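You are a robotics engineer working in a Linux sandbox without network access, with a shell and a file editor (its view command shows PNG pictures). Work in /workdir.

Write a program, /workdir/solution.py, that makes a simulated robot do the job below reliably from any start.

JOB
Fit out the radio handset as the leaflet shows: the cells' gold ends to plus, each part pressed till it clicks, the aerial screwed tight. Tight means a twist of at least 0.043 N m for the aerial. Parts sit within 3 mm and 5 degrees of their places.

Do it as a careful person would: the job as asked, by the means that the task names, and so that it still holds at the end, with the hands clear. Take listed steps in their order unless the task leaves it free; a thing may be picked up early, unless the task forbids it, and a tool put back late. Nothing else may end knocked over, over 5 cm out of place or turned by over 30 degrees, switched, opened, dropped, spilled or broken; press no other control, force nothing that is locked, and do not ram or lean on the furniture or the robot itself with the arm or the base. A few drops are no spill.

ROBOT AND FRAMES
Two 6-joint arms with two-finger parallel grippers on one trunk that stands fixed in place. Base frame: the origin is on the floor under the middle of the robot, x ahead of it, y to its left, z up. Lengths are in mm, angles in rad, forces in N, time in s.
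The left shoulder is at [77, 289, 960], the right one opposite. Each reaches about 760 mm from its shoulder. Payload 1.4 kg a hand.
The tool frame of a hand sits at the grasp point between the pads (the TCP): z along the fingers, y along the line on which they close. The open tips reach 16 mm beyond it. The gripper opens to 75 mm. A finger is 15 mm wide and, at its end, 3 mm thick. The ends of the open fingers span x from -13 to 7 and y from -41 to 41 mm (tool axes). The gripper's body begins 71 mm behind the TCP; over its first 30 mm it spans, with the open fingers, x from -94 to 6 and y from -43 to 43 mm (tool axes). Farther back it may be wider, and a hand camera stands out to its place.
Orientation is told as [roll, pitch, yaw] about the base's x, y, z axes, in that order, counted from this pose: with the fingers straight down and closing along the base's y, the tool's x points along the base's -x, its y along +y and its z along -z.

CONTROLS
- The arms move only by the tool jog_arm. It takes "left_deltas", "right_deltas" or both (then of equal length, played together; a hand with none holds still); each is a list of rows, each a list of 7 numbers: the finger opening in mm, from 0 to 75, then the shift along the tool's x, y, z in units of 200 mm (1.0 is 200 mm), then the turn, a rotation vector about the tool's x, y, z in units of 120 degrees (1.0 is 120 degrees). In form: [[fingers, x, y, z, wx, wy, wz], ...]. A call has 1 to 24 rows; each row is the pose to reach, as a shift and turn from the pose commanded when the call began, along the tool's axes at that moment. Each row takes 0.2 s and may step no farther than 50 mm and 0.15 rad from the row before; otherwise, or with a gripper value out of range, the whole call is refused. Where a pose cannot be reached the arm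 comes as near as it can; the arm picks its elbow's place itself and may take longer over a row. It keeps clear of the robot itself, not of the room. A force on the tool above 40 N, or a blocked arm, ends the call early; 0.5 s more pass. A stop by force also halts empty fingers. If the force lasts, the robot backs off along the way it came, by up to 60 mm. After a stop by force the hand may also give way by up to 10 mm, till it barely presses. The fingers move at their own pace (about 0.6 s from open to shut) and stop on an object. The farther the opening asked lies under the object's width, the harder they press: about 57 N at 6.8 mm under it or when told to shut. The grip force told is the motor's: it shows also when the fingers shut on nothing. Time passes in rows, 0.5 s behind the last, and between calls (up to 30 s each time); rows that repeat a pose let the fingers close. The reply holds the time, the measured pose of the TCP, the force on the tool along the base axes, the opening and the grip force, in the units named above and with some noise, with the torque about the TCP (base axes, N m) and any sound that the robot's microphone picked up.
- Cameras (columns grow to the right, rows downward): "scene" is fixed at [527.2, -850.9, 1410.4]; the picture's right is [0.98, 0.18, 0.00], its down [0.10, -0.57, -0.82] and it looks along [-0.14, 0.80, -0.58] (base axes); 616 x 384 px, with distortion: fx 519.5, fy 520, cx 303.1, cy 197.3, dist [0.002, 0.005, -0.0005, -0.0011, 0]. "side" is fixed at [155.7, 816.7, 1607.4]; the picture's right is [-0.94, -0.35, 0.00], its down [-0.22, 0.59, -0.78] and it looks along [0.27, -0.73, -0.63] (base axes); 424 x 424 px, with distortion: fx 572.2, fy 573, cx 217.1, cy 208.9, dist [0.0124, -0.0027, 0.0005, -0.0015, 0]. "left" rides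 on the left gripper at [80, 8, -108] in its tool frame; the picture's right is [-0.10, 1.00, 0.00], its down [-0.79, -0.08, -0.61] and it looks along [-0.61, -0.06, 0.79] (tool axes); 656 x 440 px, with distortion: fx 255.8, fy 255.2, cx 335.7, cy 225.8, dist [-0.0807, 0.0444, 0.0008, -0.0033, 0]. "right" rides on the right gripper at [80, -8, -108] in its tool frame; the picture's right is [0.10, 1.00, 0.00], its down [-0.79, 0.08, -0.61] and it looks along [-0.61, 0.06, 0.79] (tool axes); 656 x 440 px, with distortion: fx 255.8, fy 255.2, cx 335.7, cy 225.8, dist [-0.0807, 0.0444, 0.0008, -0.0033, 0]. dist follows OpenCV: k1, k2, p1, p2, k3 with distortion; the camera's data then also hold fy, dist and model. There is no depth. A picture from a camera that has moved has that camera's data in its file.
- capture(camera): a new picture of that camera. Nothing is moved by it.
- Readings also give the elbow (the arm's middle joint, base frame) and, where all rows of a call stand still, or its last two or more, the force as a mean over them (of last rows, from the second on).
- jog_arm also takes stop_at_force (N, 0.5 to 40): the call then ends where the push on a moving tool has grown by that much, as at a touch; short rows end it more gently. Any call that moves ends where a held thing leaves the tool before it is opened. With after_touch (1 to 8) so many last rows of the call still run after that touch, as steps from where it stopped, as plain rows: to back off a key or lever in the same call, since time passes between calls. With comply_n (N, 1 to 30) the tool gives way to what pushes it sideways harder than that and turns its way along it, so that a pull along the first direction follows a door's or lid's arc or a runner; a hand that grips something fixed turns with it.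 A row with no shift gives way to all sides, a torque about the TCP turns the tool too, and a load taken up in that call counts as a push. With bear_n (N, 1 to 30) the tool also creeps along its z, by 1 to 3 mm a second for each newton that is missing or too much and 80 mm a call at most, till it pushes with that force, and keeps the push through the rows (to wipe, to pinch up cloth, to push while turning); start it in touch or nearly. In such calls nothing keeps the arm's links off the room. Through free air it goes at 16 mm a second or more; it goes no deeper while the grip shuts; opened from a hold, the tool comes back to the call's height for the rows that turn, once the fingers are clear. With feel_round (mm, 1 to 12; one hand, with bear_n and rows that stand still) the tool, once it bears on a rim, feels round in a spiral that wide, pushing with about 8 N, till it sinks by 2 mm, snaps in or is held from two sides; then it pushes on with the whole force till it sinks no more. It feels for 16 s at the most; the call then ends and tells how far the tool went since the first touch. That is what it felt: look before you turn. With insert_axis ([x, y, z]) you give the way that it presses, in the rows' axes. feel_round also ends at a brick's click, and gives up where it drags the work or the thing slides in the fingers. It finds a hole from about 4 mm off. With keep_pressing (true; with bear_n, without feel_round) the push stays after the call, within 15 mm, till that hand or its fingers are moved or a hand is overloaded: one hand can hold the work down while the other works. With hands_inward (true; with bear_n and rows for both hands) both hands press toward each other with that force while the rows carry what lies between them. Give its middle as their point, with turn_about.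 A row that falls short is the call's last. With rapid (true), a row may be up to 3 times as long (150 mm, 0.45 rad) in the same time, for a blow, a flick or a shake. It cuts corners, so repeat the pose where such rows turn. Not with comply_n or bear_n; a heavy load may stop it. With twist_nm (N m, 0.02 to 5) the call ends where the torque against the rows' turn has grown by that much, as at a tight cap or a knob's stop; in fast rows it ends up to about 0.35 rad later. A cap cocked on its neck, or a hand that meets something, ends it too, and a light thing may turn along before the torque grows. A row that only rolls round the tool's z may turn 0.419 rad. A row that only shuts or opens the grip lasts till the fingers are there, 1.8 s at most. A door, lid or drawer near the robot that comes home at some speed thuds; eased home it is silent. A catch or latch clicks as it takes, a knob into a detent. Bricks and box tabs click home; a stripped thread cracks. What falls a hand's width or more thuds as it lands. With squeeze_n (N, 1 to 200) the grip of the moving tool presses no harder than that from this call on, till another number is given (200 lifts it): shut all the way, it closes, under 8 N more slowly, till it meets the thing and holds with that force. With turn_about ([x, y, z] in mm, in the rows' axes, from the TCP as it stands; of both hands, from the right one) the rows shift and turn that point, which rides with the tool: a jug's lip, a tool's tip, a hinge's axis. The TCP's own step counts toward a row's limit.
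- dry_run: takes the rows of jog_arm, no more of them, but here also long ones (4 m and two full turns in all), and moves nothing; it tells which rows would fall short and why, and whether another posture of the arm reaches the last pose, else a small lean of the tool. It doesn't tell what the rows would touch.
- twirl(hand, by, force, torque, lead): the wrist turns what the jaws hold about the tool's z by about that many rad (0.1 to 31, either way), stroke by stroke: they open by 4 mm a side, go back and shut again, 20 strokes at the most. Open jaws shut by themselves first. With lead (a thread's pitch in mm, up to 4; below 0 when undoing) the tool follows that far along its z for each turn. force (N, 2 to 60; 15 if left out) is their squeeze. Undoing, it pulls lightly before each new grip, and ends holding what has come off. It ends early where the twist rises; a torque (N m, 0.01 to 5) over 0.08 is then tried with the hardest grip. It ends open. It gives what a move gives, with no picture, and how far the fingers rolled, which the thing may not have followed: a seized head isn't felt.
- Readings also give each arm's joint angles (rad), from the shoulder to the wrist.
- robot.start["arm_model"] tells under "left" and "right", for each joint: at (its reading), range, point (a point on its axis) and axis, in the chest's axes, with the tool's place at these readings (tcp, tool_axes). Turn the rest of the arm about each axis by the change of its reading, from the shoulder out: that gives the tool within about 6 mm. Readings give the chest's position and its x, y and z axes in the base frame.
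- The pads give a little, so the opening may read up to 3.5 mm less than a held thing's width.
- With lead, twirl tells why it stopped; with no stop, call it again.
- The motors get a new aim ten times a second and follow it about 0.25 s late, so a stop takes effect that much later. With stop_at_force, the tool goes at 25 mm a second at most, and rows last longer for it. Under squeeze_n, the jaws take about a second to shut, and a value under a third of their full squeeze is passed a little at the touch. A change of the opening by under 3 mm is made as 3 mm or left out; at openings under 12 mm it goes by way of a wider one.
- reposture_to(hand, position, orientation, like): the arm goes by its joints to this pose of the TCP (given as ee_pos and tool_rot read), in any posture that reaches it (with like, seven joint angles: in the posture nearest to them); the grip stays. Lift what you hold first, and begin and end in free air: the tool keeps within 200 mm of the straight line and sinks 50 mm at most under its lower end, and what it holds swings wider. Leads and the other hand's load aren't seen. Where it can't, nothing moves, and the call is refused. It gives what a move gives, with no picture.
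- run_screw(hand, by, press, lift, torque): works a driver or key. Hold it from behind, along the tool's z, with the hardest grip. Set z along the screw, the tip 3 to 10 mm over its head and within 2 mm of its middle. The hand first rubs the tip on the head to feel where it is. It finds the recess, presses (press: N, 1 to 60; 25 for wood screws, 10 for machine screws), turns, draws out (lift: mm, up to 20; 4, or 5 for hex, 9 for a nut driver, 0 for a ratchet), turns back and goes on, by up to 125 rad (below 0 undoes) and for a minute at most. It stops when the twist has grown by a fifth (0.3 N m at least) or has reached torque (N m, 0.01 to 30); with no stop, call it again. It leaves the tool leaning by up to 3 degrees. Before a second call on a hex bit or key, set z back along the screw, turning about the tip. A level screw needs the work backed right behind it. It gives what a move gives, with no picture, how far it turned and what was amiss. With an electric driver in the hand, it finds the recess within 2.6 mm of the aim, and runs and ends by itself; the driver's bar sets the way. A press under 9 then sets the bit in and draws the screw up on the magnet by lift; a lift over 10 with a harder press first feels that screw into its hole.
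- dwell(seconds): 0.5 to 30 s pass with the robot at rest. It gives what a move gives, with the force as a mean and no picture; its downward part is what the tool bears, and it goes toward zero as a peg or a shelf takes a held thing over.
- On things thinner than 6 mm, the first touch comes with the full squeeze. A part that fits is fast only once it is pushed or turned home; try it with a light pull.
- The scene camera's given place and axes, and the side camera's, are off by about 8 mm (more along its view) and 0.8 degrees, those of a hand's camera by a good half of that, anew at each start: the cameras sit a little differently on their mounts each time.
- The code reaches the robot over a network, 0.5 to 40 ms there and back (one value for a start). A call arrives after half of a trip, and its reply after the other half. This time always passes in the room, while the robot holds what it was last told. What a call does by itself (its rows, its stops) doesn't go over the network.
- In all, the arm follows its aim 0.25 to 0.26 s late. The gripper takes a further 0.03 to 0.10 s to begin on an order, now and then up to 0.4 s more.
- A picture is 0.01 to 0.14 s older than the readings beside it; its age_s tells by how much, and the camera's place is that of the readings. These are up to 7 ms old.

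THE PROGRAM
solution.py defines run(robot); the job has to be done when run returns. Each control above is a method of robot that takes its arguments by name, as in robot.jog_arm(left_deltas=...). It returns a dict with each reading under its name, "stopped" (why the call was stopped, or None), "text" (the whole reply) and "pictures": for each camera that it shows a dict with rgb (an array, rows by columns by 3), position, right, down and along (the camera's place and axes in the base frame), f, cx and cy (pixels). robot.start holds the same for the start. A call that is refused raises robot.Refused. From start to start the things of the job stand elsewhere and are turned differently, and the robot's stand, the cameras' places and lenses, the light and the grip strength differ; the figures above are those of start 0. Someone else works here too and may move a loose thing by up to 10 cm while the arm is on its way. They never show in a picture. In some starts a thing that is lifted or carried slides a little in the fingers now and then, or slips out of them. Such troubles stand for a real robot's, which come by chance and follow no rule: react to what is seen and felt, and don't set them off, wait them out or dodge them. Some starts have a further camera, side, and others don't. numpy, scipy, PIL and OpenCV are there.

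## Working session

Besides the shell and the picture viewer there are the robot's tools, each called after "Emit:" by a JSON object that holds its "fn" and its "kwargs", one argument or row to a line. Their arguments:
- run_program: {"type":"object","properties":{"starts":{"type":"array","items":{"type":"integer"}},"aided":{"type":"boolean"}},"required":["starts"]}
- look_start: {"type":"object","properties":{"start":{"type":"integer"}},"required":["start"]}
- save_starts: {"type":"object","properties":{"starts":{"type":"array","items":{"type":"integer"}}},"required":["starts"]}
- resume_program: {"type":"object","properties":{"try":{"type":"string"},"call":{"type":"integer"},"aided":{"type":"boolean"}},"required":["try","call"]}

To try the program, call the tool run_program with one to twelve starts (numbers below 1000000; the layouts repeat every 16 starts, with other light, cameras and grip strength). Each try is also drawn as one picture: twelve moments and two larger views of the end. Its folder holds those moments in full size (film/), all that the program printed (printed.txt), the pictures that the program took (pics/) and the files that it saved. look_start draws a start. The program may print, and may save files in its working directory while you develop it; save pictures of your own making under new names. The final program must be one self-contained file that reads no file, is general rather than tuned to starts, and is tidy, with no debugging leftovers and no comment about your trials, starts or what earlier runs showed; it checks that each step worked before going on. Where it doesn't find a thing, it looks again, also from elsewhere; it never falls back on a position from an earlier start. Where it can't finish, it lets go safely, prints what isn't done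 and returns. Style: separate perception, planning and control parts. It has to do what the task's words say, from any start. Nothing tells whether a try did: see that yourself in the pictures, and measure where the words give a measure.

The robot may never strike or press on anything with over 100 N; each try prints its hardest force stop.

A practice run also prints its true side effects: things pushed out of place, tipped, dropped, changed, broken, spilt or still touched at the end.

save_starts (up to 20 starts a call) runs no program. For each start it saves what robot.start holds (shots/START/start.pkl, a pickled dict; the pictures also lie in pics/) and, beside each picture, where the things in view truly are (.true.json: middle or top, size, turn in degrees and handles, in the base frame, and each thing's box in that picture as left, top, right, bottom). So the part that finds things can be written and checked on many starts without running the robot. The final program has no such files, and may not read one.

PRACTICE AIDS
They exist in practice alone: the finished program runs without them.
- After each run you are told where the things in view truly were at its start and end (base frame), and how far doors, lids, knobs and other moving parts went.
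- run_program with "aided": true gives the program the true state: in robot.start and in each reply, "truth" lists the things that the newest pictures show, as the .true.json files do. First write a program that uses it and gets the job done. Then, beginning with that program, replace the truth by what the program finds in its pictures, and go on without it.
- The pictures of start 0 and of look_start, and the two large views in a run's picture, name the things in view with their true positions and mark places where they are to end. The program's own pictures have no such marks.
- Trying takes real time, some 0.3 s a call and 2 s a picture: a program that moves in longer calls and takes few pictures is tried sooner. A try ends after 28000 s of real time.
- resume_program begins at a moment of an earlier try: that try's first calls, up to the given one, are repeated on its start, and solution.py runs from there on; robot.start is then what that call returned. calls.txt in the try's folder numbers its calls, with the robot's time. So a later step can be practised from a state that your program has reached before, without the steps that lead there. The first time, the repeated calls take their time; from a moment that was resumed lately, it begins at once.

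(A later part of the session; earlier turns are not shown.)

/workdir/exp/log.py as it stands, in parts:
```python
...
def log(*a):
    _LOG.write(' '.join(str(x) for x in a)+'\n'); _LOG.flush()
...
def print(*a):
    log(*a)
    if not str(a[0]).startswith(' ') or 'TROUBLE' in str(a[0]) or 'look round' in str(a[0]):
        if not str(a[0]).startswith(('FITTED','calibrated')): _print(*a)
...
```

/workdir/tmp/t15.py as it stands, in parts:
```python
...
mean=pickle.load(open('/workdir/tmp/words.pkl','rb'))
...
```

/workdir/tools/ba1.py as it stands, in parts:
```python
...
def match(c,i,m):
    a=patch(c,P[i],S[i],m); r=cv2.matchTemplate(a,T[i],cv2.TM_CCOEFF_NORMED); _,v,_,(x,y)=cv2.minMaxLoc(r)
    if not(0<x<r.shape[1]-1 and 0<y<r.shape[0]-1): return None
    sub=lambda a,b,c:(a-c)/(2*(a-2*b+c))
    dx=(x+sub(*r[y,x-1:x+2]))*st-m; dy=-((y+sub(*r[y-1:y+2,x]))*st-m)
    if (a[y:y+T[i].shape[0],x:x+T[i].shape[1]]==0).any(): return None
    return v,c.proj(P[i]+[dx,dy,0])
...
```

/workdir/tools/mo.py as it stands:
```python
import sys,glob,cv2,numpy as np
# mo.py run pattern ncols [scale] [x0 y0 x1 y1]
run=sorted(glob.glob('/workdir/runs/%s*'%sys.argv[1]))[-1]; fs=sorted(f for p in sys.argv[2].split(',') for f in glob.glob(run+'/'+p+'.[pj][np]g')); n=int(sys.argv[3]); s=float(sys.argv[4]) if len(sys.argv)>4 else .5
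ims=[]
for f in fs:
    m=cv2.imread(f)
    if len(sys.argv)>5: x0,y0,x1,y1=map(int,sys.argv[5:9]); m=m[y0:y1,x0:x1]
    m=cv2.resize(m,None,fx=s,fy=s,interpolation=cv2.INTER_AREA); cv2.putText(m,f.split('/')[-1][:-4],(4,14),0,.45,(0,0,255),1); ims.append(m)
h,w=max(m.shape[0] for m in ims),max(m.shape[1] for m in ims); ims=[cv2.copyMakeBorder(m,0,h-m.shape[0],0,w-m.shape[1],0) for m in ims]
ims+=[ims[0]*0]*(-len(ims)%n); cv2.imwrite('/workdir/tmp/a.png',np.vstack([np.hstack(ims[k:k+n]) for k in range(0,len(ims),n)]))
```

View /workdir/tmp/b.png

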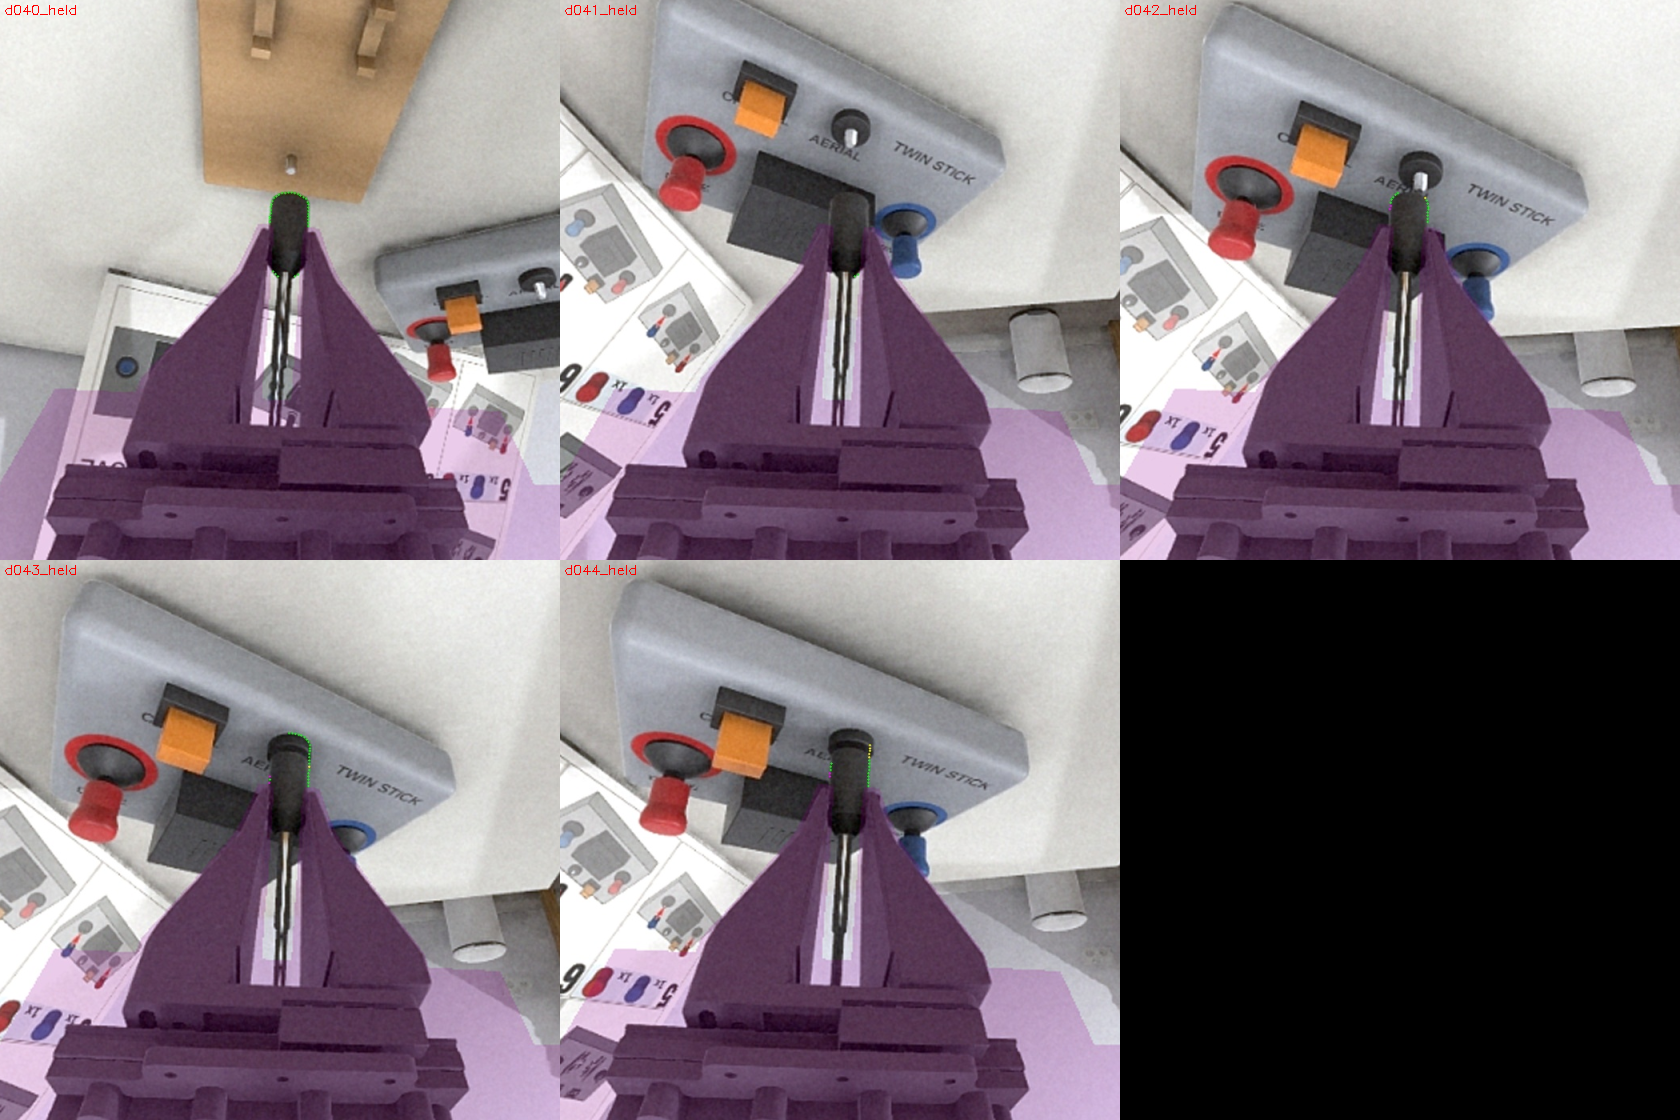

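View /workdir/tmp/a.png

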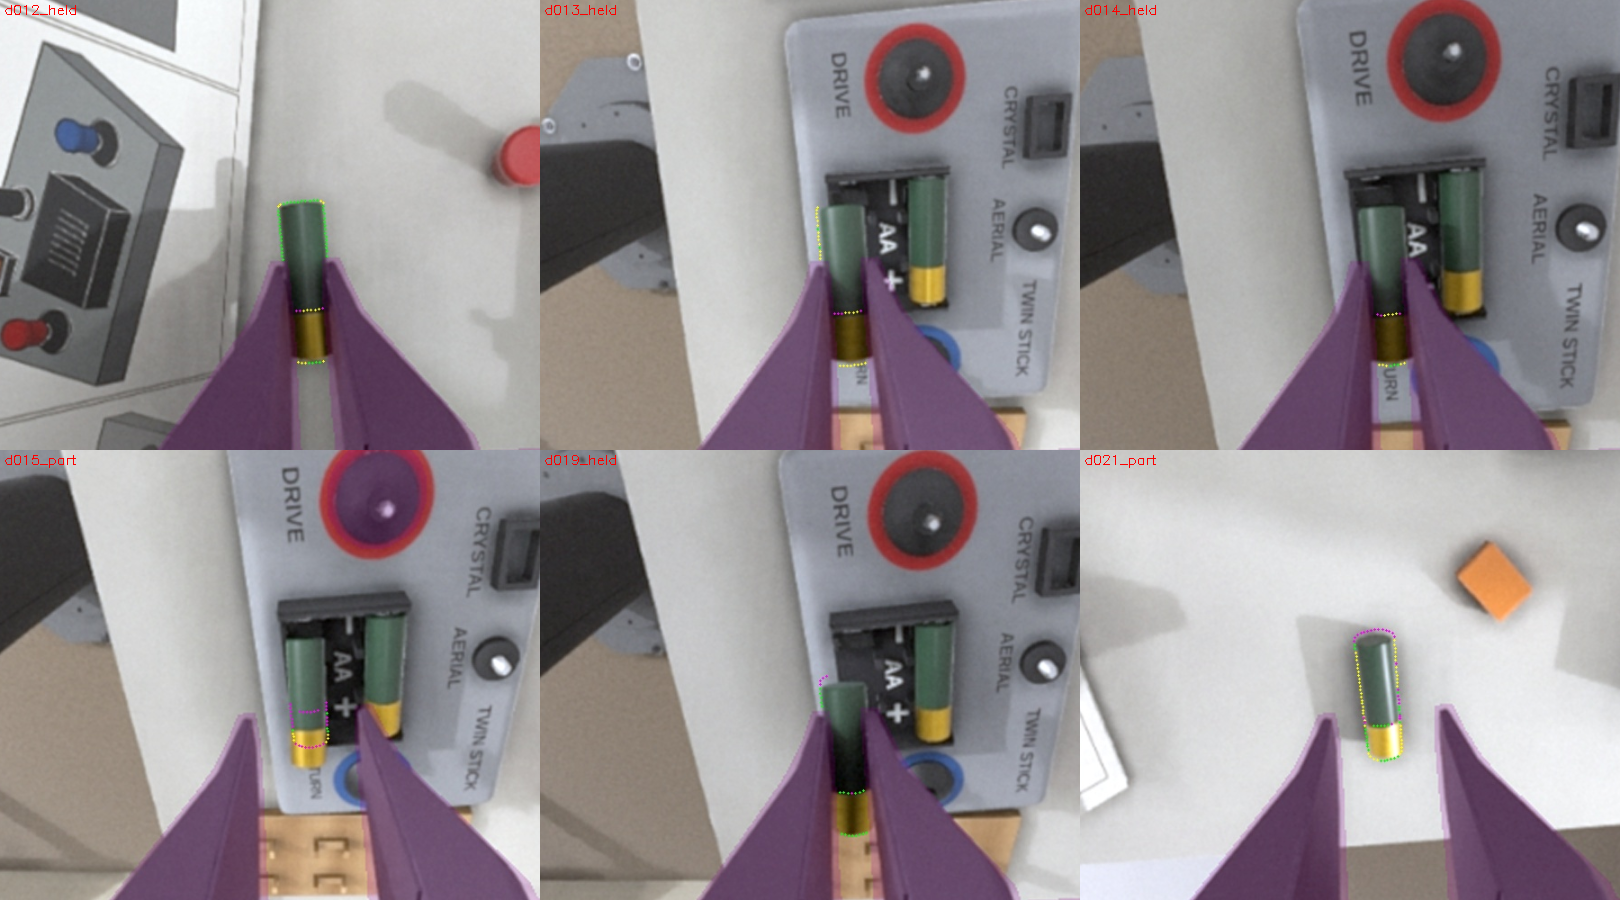

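```bash
cd /workdir && cat src/23_outline.py src/20_view.py
```

```text
# ======================================================================================
# Perception: outlines of the parts
# ======================================================================================

def lathe(*rings):
    """Points of a round solid about z, from the heights and radii of its rings."""
    angles = np.linspace(0, 2 * np.pi, 28, endpoint=False)
    return np.vstack([np.stack([r * np.cos(angles), r * np.sin(angles), np.full(len(angles), z)], -1)
                      for z, r in rings])


def block(*spans):
    """Corners of a box from its span along each axis."""
    return np.array(list(itertools.product(*spans)), float)


def outline(view, T, pieces):
    """Points on the visible edges of convex pieces at pose T; a piece without a colour only hides others.

    Yields for each stretch its colour, the points in the part's frame, their pixels, and the directions in
    the picture in which the colour ends."""
    shown = [view.project(apply(T, points)) for _, points in pieces]
    corners = [cv2.convexHull(p.astype(np.float32), returnPoints=False)[:, 0] for p in shown]
    distances = [np.linalg.norm(apply(T, points.mean(0)) - view.pose[:3, 3]) for _, points in pieces]
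    for index, (colour, points) in enumerate(pieces):
        if colour is None:
            continue
        ring = np.append(corners[index], corners[index][0])
        sides = np.diff(shown[index][ring], axis=0)
        run = np.append(0, np.cumsum(np.linalg.norm(sides, axis=1)))
        count = int(np.clip(run[-1] / 2, 12, 80))
        at = (np.arange(count) + 0.5) * run[-1] / count
        places = np.stack([np.interp(at, run, points[ring, k]) for k in range(3)], -1)
        outward = unit(sides[np.clip(np.searchsorted(run, at) - 1, 0, len(sides) - 1)][:, ::-1] * (1, -1))
        pixels = view.project(apply(T, places))
        stretches = [[colour, 1, np.ones(count, bool)]]
        for other, (other_colour, _) in enumerate(pieces):
            if other != index:
                hull = shown[other][corners[other]].astype(np.float32)
                depth = np.array([cv2.pointPolygonTest(hull, p, True) for p in (pixels + 1.5 * outward).tolist()])
                stretches[0][2] &= depth < -1
                if other_colour not in (None, colour) and distances[other] > distances[index]:
                    stretches.append([other_colour, -1, depth > 2.5])
        for shade, sign, keep in stretches:
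            keep = keep & view.inside(pixels, 4) & (view.sample(view.blind_to(shade), pixels[None])[0] == 0)
            if keep.any():
                yield shade, places[keep], pixels[keep], sign * outward[keep]


def edge_offsets(view, colour, pixels, outward, reach):
    """How far out from each pixel a patch of this colour ends; NaN where it does not nearby."""
    steps = np.arange(-reach - 2.5, reach + 2.6, 0.5)
    like = view.likeness(colour, pixels[:, None] + outward[:, None] * steps[:, None])
    fall = (like[:, :-8] + like[:, 2:-6] - like[:, 6:-2] - like[:, 8:]) / 2
    ends = (fall[:, 1:-1] > 0.2) & (fall[:, 1:-1] >= np.maximum(fall[:, :-2], fall[:, 2:]))
    middles = steps[5:-5]
    offsets, found = middles[(ends * fall[:, 1:-1] / (1 + (middles / reach) ** 2)).argmax(1)], ends.any(1)
    window = np.linspace(-2.5, 2.5, 11)
    for _ in range(3):
        rgb = view.colours(pixels[:, None] + outward[:, None] * (offsets[:, None] + window)[..., None])
        beyond = rgb[:, -2:].mean(1, keepdims=True)
        contrast = rgb[:, :2].mean(1, keepdims=True) - beyond
        strength = np.maximum((contrast ** 2).sum(-1), 1e-6)
        share = np.clip(((rgb - beyond) * contrast).sum(-1) / strength, 0, 1)
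        offsets = offsets + 5.5 * (share.mean(1) - 0.5)
    return np.where(found & (strength[:, 0] > 0.03), offsets, np.nan)


def fit_outline(views, pieces, guess, prior, reach, slack=0.01):
    """Moves a part from a guessed pose till its outline meets the edges in the views.

    prior is the information on a twist in the axes of the views' frame, about the part's origin;
    reach is how many mm the guess may be off, slack by how many the views may disagree. Returns
    the pose, the share of the outline that met an edge less the share that lies within a larger
    patch, and the information gained."""
    anchor = pose(position=guess[:3, 3])
    zooms = [view.focal[0] / np.linalg.norm(view.pose[:3, 3] - guess[:3, 3]) for view in views]
    # each view has a shift of its own, and a swelling of its outlines
    prior = linalg.block_diag(prior, spread(*[(slack * zoom, slack * zoom, 0.4) for zoom in zooms]))

    def moved(xs):
        return anchor @ twist(xs[..., :6]) @ inverse(anchor) @ guess

    x = np.zeros(len(prior))
    for millimetres in (reach, reach / 2, 1.5, 1.0):
        edges, sought, spilt = [], 0, 0
        for index, (view, zoom) in enumerate(zip(views, zooms)):
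            own = slice(6 + 3 * index, 8 + 3 * index)
            for colour, places, pixels, outward in outline(view, moved(x), pieces):
                pixels = pixels + x[own]
                offsets = edge_offsets(view, colour, pixels, outward, np.ceil(max(2.0, millimetres * zoom)))
                good = ~np.isnan(offsets)
                edges.append((view, own, places[good], (pixels + offsets[:, None] * outward)[good], outward[good]))
                sought += len(good)
                spilt += (view.sample(view.mask(colour), (pixels + 3 * outward)[None])[0][~good] > 127).sum()
        if sum(len(edge[2]) for edge in edges) < 8:
            return guess, 0.0, np.zeros((6, 6))

        def residuals(xs):
            poses = moved(xs)
            return np.hstack([((view.project(apply(poses, places)) + xs[:, None, own] - pixels) * outward).sum(-1)
                              + xs[:, None, own.stop] for view, own, places, pixels, outward in edges]) / 0.6

        steps = [0.01] * 3 + [1e-4] * 3 + [0.01] * (len(x) - 6)
        x, information, errors = robust_fit(residuals, x, steps, prior, rounds=3)
    match = ((np.abs(errors) < 2.1).sum() - spilt) / sought
    return moved(x), match, information[:6, :6]


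# ======================================================================================
# Perception: pictures
# ======================================================================================

# hue and its tolerance in degrees, range of saturation, range of brightness
COLOURS = {
    "red": (0, 13, 0.38, 1.0, 0.15, 9.0),
    "blue": (221, 16, 0.30, 1.0, 0.15, 9.0),
    "orange": (22, 6.5, 0.45, 1.0, 0.35, 9.0),
    "wood": (31, 6, 0.28, 0.60, 0.45, 9.0),
    "gold": (46, 10, 0.38, 1.0, 0.30, 9.0),
    "green": (138, 42, 0.11, 1.0, 0.12, 0.75),
    "black": (0, 180, 0.0, 0.25, 0.0, 0.47),
    "dark": (0, 180, 0.0, 1.0, 0.0, 0.50),
    "pale": (0, 180, 0.0, 0.16, 0.55, 9.0),
}


def white_of(picture):
    """The colour that bright, pale surfaces have in a picture."""
    sample = cv2.blur(np.asarray(picture["rgb"], np.float32), (5, 5))[::4, ::4].reshape(-1, 3)
    level = sample.mean(-1)
    pale = (np.ptp(sample, axis=-1) < 0.35 * level) & (sample.max(-1) < 250)
    if pale.sum() > 100:
        sample, level = sample[pale], level[pale]
    return np.maximum(np.median(sample[level >= 0.6 * np.percentile(level, 97)], 0), 1.0)


class View:
    """A picture, its white and its lens, and the pose of the camera that took it."""

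    def __init__(self, picture, white=None):
        self.focal = np.array([picture["f"], picture.get("fy", picture["f"])])
        self.centre = np.array([picture["cx"], picture["cy"]])
        self.dist = np.array(picture.get("dist", np.zeros(5)), float)
        axes = np.array([picture["right"], picture["down"], picture["along"]], float).T
        self.pose = pose(Rotation.from_matrix(axes).as_matrix(), picture["position"])
        self.white = np.float32(white_of(picture) if white is None else white)
        self._paint(picture["rgb"])

    def _paint(self, rgb):
        self.rgb = np.ascontiguousarray(rgb, np.uint8)
        self.hidden, self.lookalikes, self._tints = np.zeros(self.rgb.shape[:2], np.uint8), {}, {}

    def repainted(self, rgb):
        """Another picture through the same lens, in the camera's own frame."""
        other = self.placed(np.eye(4))
        other._paint(rgb)
        return other

    def placed(self, T):
        """The same view in a frame in which its camera has pose T."""
        other = copy.copy(self)
        other.pose = T
        return other

    def pixels(self, points):
        """Pixels of points given in the camera's frame."""
        k1, k2, p1, p2, k3 = self.dist
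        x, y = np.moveaxis(np.clip(points[..., :2] / np.maximum(points[..., 2:], 1e-3), -3, 3), -1, 0)
        r2 = x * x + y * y
        gain = 1 + r2 * (k1 + r2 * (k2 + r2 * k3))
        return self.centre + self.focal * np.stack([x * gain + 2 * p1 * x * y + p2 * (r2 + 2 * x * x),
                                                    y * gain + 2 * p2 * x * y + p1 * (r2 + 2 * y * y)], -1)

    def project(self, points):
        return self.pixels(apply(inverse(self.pose), points))

    def rays(self, pixels):
        """Directions, in the camera's frame, in which these pixels look."""
        pixels = np.asarray(pixels, float)
        lens = np.array([[self.focal[0], 0, self.centre[0]], [0, self.focal[1], self.centre[1]], [0, 0, 1]])
        flat = cv2.undistortPointsIter(pixels.reshape(-1, 1, 2), lens, self.dist, None, None, (3, 30, 1e-8))
        return np.concatenate([flat.reshape(pixels.shape), np.ones(pixels.shape[:-1] + (1,))], -1)

    def on_level(self, pixels, height):
        """Points at this height that the pixels show."""
        rays = self.rays(pixels) @ self.pose[:3, :3].T
        return self.pose[:3, 3] + rays * (height - self.pose[2, 3]) / np.minimum(rays[..., 2:], -1e-3)

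    def inside(self, pixels, margin=2):
        size = np.array(self.hidden.shape[::-1])
        return ((pixels >= margin) & (pixels <= size - 1 - margin)).all(-1)

    @staticmethod
    def sample(image, pixels):
        """Values of an image at a two-dimensional array of pixels."""
        return cv2.remap(image, pixels.astype(np.float32), None, cv2.INTER_LINEAR, borderMode=cv2.BORDER_REPLICATE)

    def colours(self, pixels):
        """White-balanced colours at a two-dimensional array of pixels."""
        return self.sample(self.rgb, pixels) / self.white

    def _tint(self, colour):
        """The mask of a colour and the likeness to it. To spare memory, only those of two colours are kept."""
        if colour not in self._tints:
            hue, width, dull, vivid, dark, bright = COLOURS[colour]
            h, s, v = cv2.split(cv2.cvtColor(cv2.GaussianBlur(self.rgb / self.white, (0, 0), 0.8), cv2.COLOR_RGB2HSV))
            off = np.minimum(np.abs(h - hue), 360 - np.abs(h - hue))
            match = (off <= width) & (s >= dull) & (s <= vivid) & (v >= dark) & (v <= bright)
            like = (ramp(off, 1.8 * width, width) * ramp(s, 0.35 * dull - 0.01, 1.1 * dull)
                    * ramp(s, 1.6 * vivid, vivid) * ramp(v, 1.6 * bright, 0.6 * bright))
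            if len(self._tints) == 2:
                del self._tints[next(iter(self._tints))]
            self._tints[colour] = np.uint8(255) * match, np.uint8(255 * like)
        return self._tints[colour]

    def mask(self, colour):
        """255 where the picture has this colour, else 0."""
        return self._tint(colour)[0]

    def likeness(self, colour, pixels):
        """How near each of these pixels comes to a colour, from 0 to 1, in shade as in light."""
        return self.sample(self._tint(colour)[1], pixels) / 255

    def covered_by(self, solids):
        """255 where these convex solids show, or nearly."""
        cover = np.zeros_like(self.hidden)
        for points in solids:
            if apply(inverse(self.pose), points)[:, 2].min() > 10:
                cv2.fillConvexPoly(cover, cv2.convexHull(np.int32(np.round(self.project(points)))), 255)
        return cv2.dilate(cover, np.ones((5, 5), np.uint8))

    def hide(self, solids, lookalikes=()):
        """A copy of the view that is blind where these solids are, and blind to a colour where its lookalikes are."""
        other = copy.copy(self)
        other.hidden = self.hidden | self.covered_by(solids)
        other.lookalikes = {colour: self.covered_by(alike) for colour, alike in lookalikes}
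        return other

    def blind_to(self, colour):
        return self.hidden | self.lookalikes[colour] if colour in self.lookalikes else self.hidden


def ramp(values, none, full):
    return np.clip((values - none) / (full - none), 0, 1)


def peak_offset(before, top, after):
    """Where a parabola through three neighbouring values has its top."""
    return np.clip(0.5 * (before - after) / np.minimum(before - 2 * top + after, -1e-9), -1, 1)
```

```bash
cd /workdir && cat > tools/zs.py <<'E'
import re,glob,sys,numpy as np,collections
rows=[]
for f in sorted(glob.glob('/workdir/runs/0*/log.txt')):
    if int(f.split('/')[3][:3])<int(sys.argv[1]): continue
    cur=None
    for l in open(f):
        m=re.match(r'  take (.*) (left|right) cost .* lean (-?\d+)',l)
        if m: cur=dict(f=f.split('/')[3],name=m[1],side=m[2],lean=int(m[3]),dz=[]); rows.append(cur)
        if cur and l.startswith('    part ['): cur['dz'].append(float(l.split('[')[1].split()[2]))
for name in ('cell','cover','crystal','knob','aerial'):
    R=[r for r in rows if name in r['name'] and len(r['dz'])>1]
    s=np.array([sum(r['dz']) for r in R]); print(name,len(R),'%.2f +- %.2f'%(s.mean(),s.std()), [(r['f'][:3]+'_'+r['f'][9:],r['side'][0],r['lean'],r['dz']) for r in R if abs(sum(r['dz']))>2.0])
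E
python3 tools/zs.py 41; python3 tools/mo.py 049_start40 'd008*,d009*,d010*,d011*' 4 1.6 540 250 800 560
```

```text
cell 80 0.34 +- 1.73 [('041_0', 'r', 4, [1.6, 1.6, 1.0]), ('041_0', 'r', 17, [3.3, 2.9, 1.1, 0.5]), ('041_14', 'r', 40, [1.7, 1.0, 0.0]), ('044_35', 'l', 30, [2.2, 0.2]), ('047_23', 'r', 18, [-0.1, -1.1, -1.0, -0.6]), ('047_38', 'r', 15, [-0.1, -1.4, -1.3, -0.7]), ('047_54', 'r', 15, [0.1, -1.0, -0.8, -0.6]), ('048_118', 'r', 8, [-0.0, -0.8, -1.0, -0.4]), ('048_27', 'l', 5, [-0.2, -1.0, -0.8, -0.8]), ('049_33', 'r', 11, [-1.0, -1.2]), ('049_37', 'r', 15, [1.1, 1.1]), ('049_39', 'r', 18, [0.0, -1.3, -1.0, -0.8]), ('049_40', 'l', -31, [1.2, 1.6]), ('049_48', 'r', -1, [1.2, 0.9, 0.6])]
cover 34 0.31 +- 0.65 []
crystal 69 -0.46 +- 0.34 []
knob 67 -0.01 +- 0.57 [('044_44', 'l', 30, [0.3, 1.6, 0.6])]
aerial 28 0.35 +- 0.36 []
```

View /workdir/tmp/a.png

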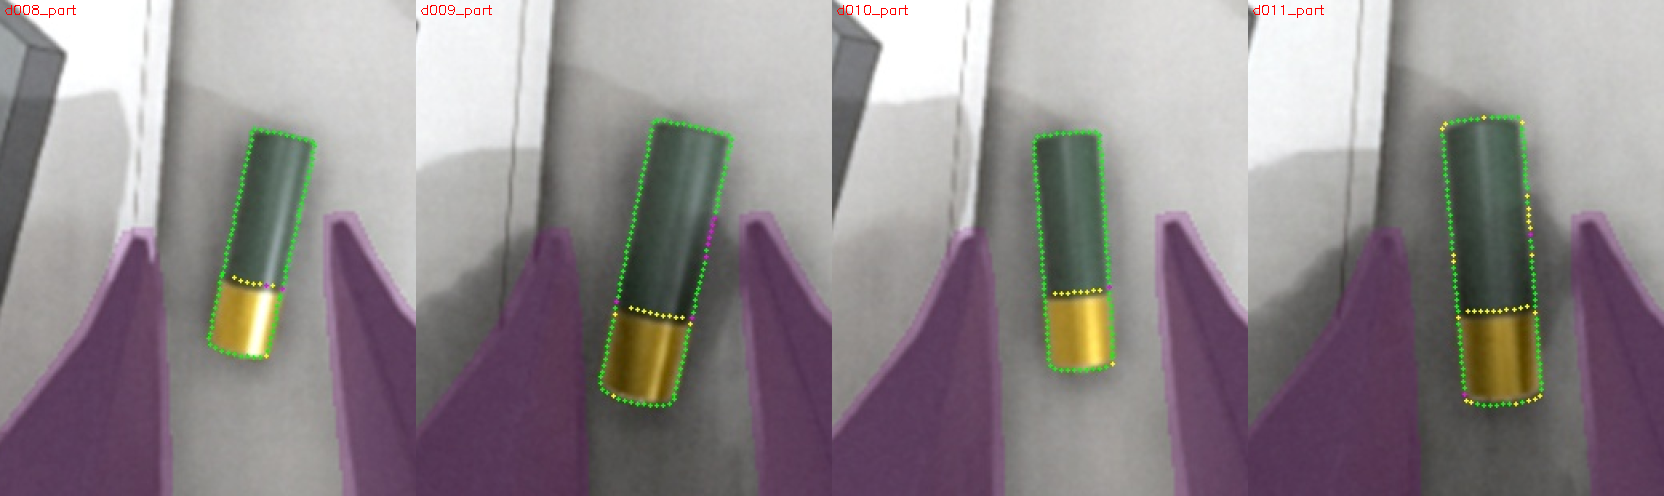

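View /workdir/runs/049_start37/film.png

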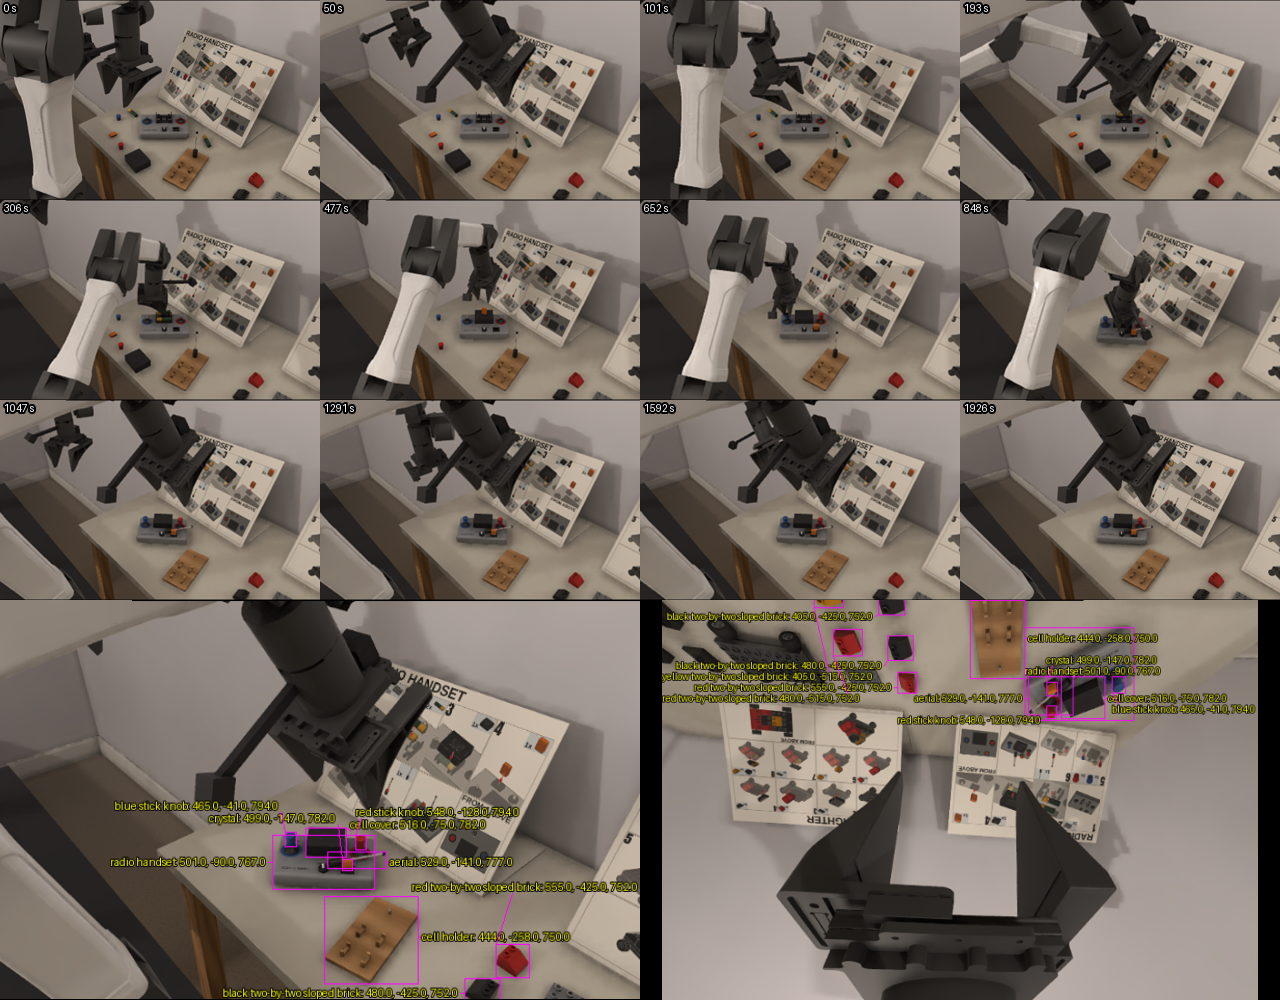

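```bash
cd /workdir && ls runs/049_start37/pics | wc -l; ls runs/049_start37/pics | tail -4; cat tools/rs.sh; cat src/30_survey.py; sed -n 385,432p runs/049_start37/calls.txt | tr '\n' ';'
```

```text
586
996_left.json
996_left.png
998_left.json
998_left.png
#!/bin/bash
# rs.sh TRY CALL [extra] -> dev build that resumes
cd /workdir; echo "RESUME=('$1',$2)" > tmp/resume.py; shift; shift; tools/mk.sh dev tmp/resume.py "$@"
# ======================================================================================
# Planning: where to look from
# ======================================================================================

LEVERS = np.array([450.0, 450.0, 380.0, 260.0, 240.0, 220.0])  # mm that the hand sweeps for each rad


def hand_pose(position, heading=0.0, lean=0.0, bank=0.0):
    """Tool pose with the camera behind a heading and the fingers leaning toward it from straight down."""
    return pose(position=position) @ turn(Z, heading) @ turn(Y, -lean) @ turn(X, bank) @ pose(FINGERS_DOWN)


def park_pose(side):
    return hand_pose((320.0, 310.0 * SIDES[side], 1085.0), lean=0.55)


def survey_poses(side):
    """High poses that together show the table in front of an arm."""
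    sign = SIDES[side]
    return [hand_pose((x, sign * y, z), sign * heading, lean) for x, y, z, heading, lean in (
        (400, 190, 1010, 0.0, 0.6), (385, 170, 975, 0.0, 0.25), (310, 150, 965, 0.0, 0.0),
        (310, 20, 965, -0.2, 0.1), (385, 30, 975, -0.2, 0.3), (405, 60, 990, -0.2, 0.55))]


def survey_postures(model, stray, rng):
    """Joint angles for the survey poses, moved at random by up to stray mm."""
    poses = np.array(survey_poses(model.side))
    moved = pose(position=rng.uniform((-stray, -stray, -0.2 * stray), (0.3 * stray, stray, 0), (len(poses), 3))) @ poses
    moved = model.solve(moved @ turn(Z, rng.uniform(-0.01, 0.01, len(poses)) * stray))
    return np.where(model.room(moved)[:, None] > 0.05, moved, model.solve(poses))


def calibration_postures(model, handset, count, rng):
    """Postures as unlike each other as may be that show the whole handset from a safe height."""
    tries = 6000
    places = handset[:3, 3] + rng.uniform((-170, -150, 175), (15, 150, 240), (tries, 3))
    poses = hand_pose(places, rng.uniform(-np.pi, np.pi, tries), rng.uniform(-0.5, 0.7, tries),
                      rng.uniform(-0.45, 0.45, tries))
    q, cameras = model.solve(poses), poses @ model.mount
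    seen = apply(inverse(cameras) @ handset, block((-75, 75), (-40, 45), (FACE,)))
    slopes = seen[..., :2] / seen[..., 2:]
    good = ((model.room(q) > 0.15) & (np.abs(slopes[..., 0]).max(1) < 1.0) & (slopes[..., 1].min(1) > -0.8)
            & (slopes[..., 1].max(1) < -0.08) & (cameras[:, 2, 3] > handset[2, 3] + 210)
            & (cameras[:, 0, 3] < handset[0, 3] + 40) & (SIDES[model.side] * places[:, 1] > -130))
    distance = np.linalg.norm(cameras[:, :3, 3] - handset[:3, 3], axis=1)
    q = q[good][np.argsort(distance[good])[:150]]
    if len(q) == 0:
        return q
    marks, chosen = np.column_stack([q[:, 0], q[:, 1:4].sum(1), q[:, 4], q[:, 5] / 2]), [0]
    while len(chosen) < min(count, len(q)):
        chosen.append(np.linalg.norm(marks[:, None] - marks[chosen], axis=-1).min(1).argmax())
    return q[chosen][np.argsort(q[chosen, 5])]


385 746.2 s jog_arm;386 748.8 s jog_arm;387 751.3 s jog_arm;388 753.9 s jog_arm;389 756.4 s jog_arm;390 759.0 s jog_arm;391 761.5 s jog_arm;392 763.1 s jog_arm;393 764.6 s jog_arm;394 770.0 s jog_arm;395 771.3 s jog_arm;396 772.7 s jog_arm;397 776.2 s jog_arm;398 781.7 s jog_arm;399 783.3 s jog_arm;400 783.3 s capture;401 785.0 s jog_arm;402 785.1 s capture;403 788.5 s jog_arm;404 788.6 s capture;405 791.2 s jog_arm;406 793.7 s jog_arm;407 796.3 s jog_arm;408 798.8 s jog_arm;409 804.2 s jog_arm;410 805.5 s jog_arm;411 806.7 s jog_arm;412 812.0 s jog_arm;413 813.0 s jog_arm;414 813.0 s capture;415 815.7 s jog_arm;416 818.2 s jog_arm;417 820.8 s jog_arm;418 823.3 s jog_arm;419 828.7 s jog_arm;420 830.0 s jog_arm;421 831.2 s jog_arm;422 836.5 s jog_arm;423 837.3 s jog_arm;424 837.3 s capture;425 839.9 s jog_arm;426 842.5 s jog_arm;427 845.0 s jog_arm;428 847.6 s jog_arm;429 849.5 s jog_arm;430 850.9 s jog_arm;431 852.0 s jog_arm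;432 855.6 s jog_arm;
```

```bash
cd /workdir && ls runs/049_start37/pics/*.png | sed 's/.*\///' | sort -n | awk -F_ '$1>380 && $1<640' | tr '\n' ' '; python3 - <<'E'
import glob,cv2,numpy as np
fs=sorted(glob.glob('/workdir/runs/049_start37/pics/*.png'),key=lambda f:int(f.split('/')[-1].split('_')[0]))
fs=fs[-16:][::2][:6]
ims=[cv2.resize(cv2.imread(f)[0:260,130:530],None,fx=1.4,fy=1.4,interpolation=cv2.INTER_CUBIC) for f in fs]
cv2.imwrite('/workdir/tmp/a.png',np.vstack([np.hstack(ims[:3]),np.hstack(ims[3:])]))
E
```

```text
381_right.png 385_right.png 388_right.png 399_right.png 402_right.png 420_right.png 426_right.png 449_right.png 451_right.png 453_right.png 464_right.png 474_right.png 486_right.png 488_right.png 490_right.png 492_right.png 494_right.png 496_right.png 501_left.png 503_left.png 505_left.png 507_left.png 510_left.png 512_left.png 516_left.png 518_left.png 520_left.png 522_left.png 524_left.png 526_left.png 531_right.png 533_right.png 535_right.png 537_right.png 539_right.png 542_right.png 547_right.png 549_right.png 552_right.png 554_right.png 556_right.png 558_right.png 560_right.png 562_right.png 569_left.png 571_left.png 573_left.png 575_left.png 577_left.png 579_left.png 581_left.png 583_left.png 587_left.png 589_left.png 592_left.png 594_left.png 596_left.png 598_left.png 603_right.png 605_right.png 607_right.png 609_right.png 611_right.png 613_right.png 618_right.png 620_right.png 622_right.png 625_right.png 627_right.png 629_right.png 631_right.png 634_right.png 
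```

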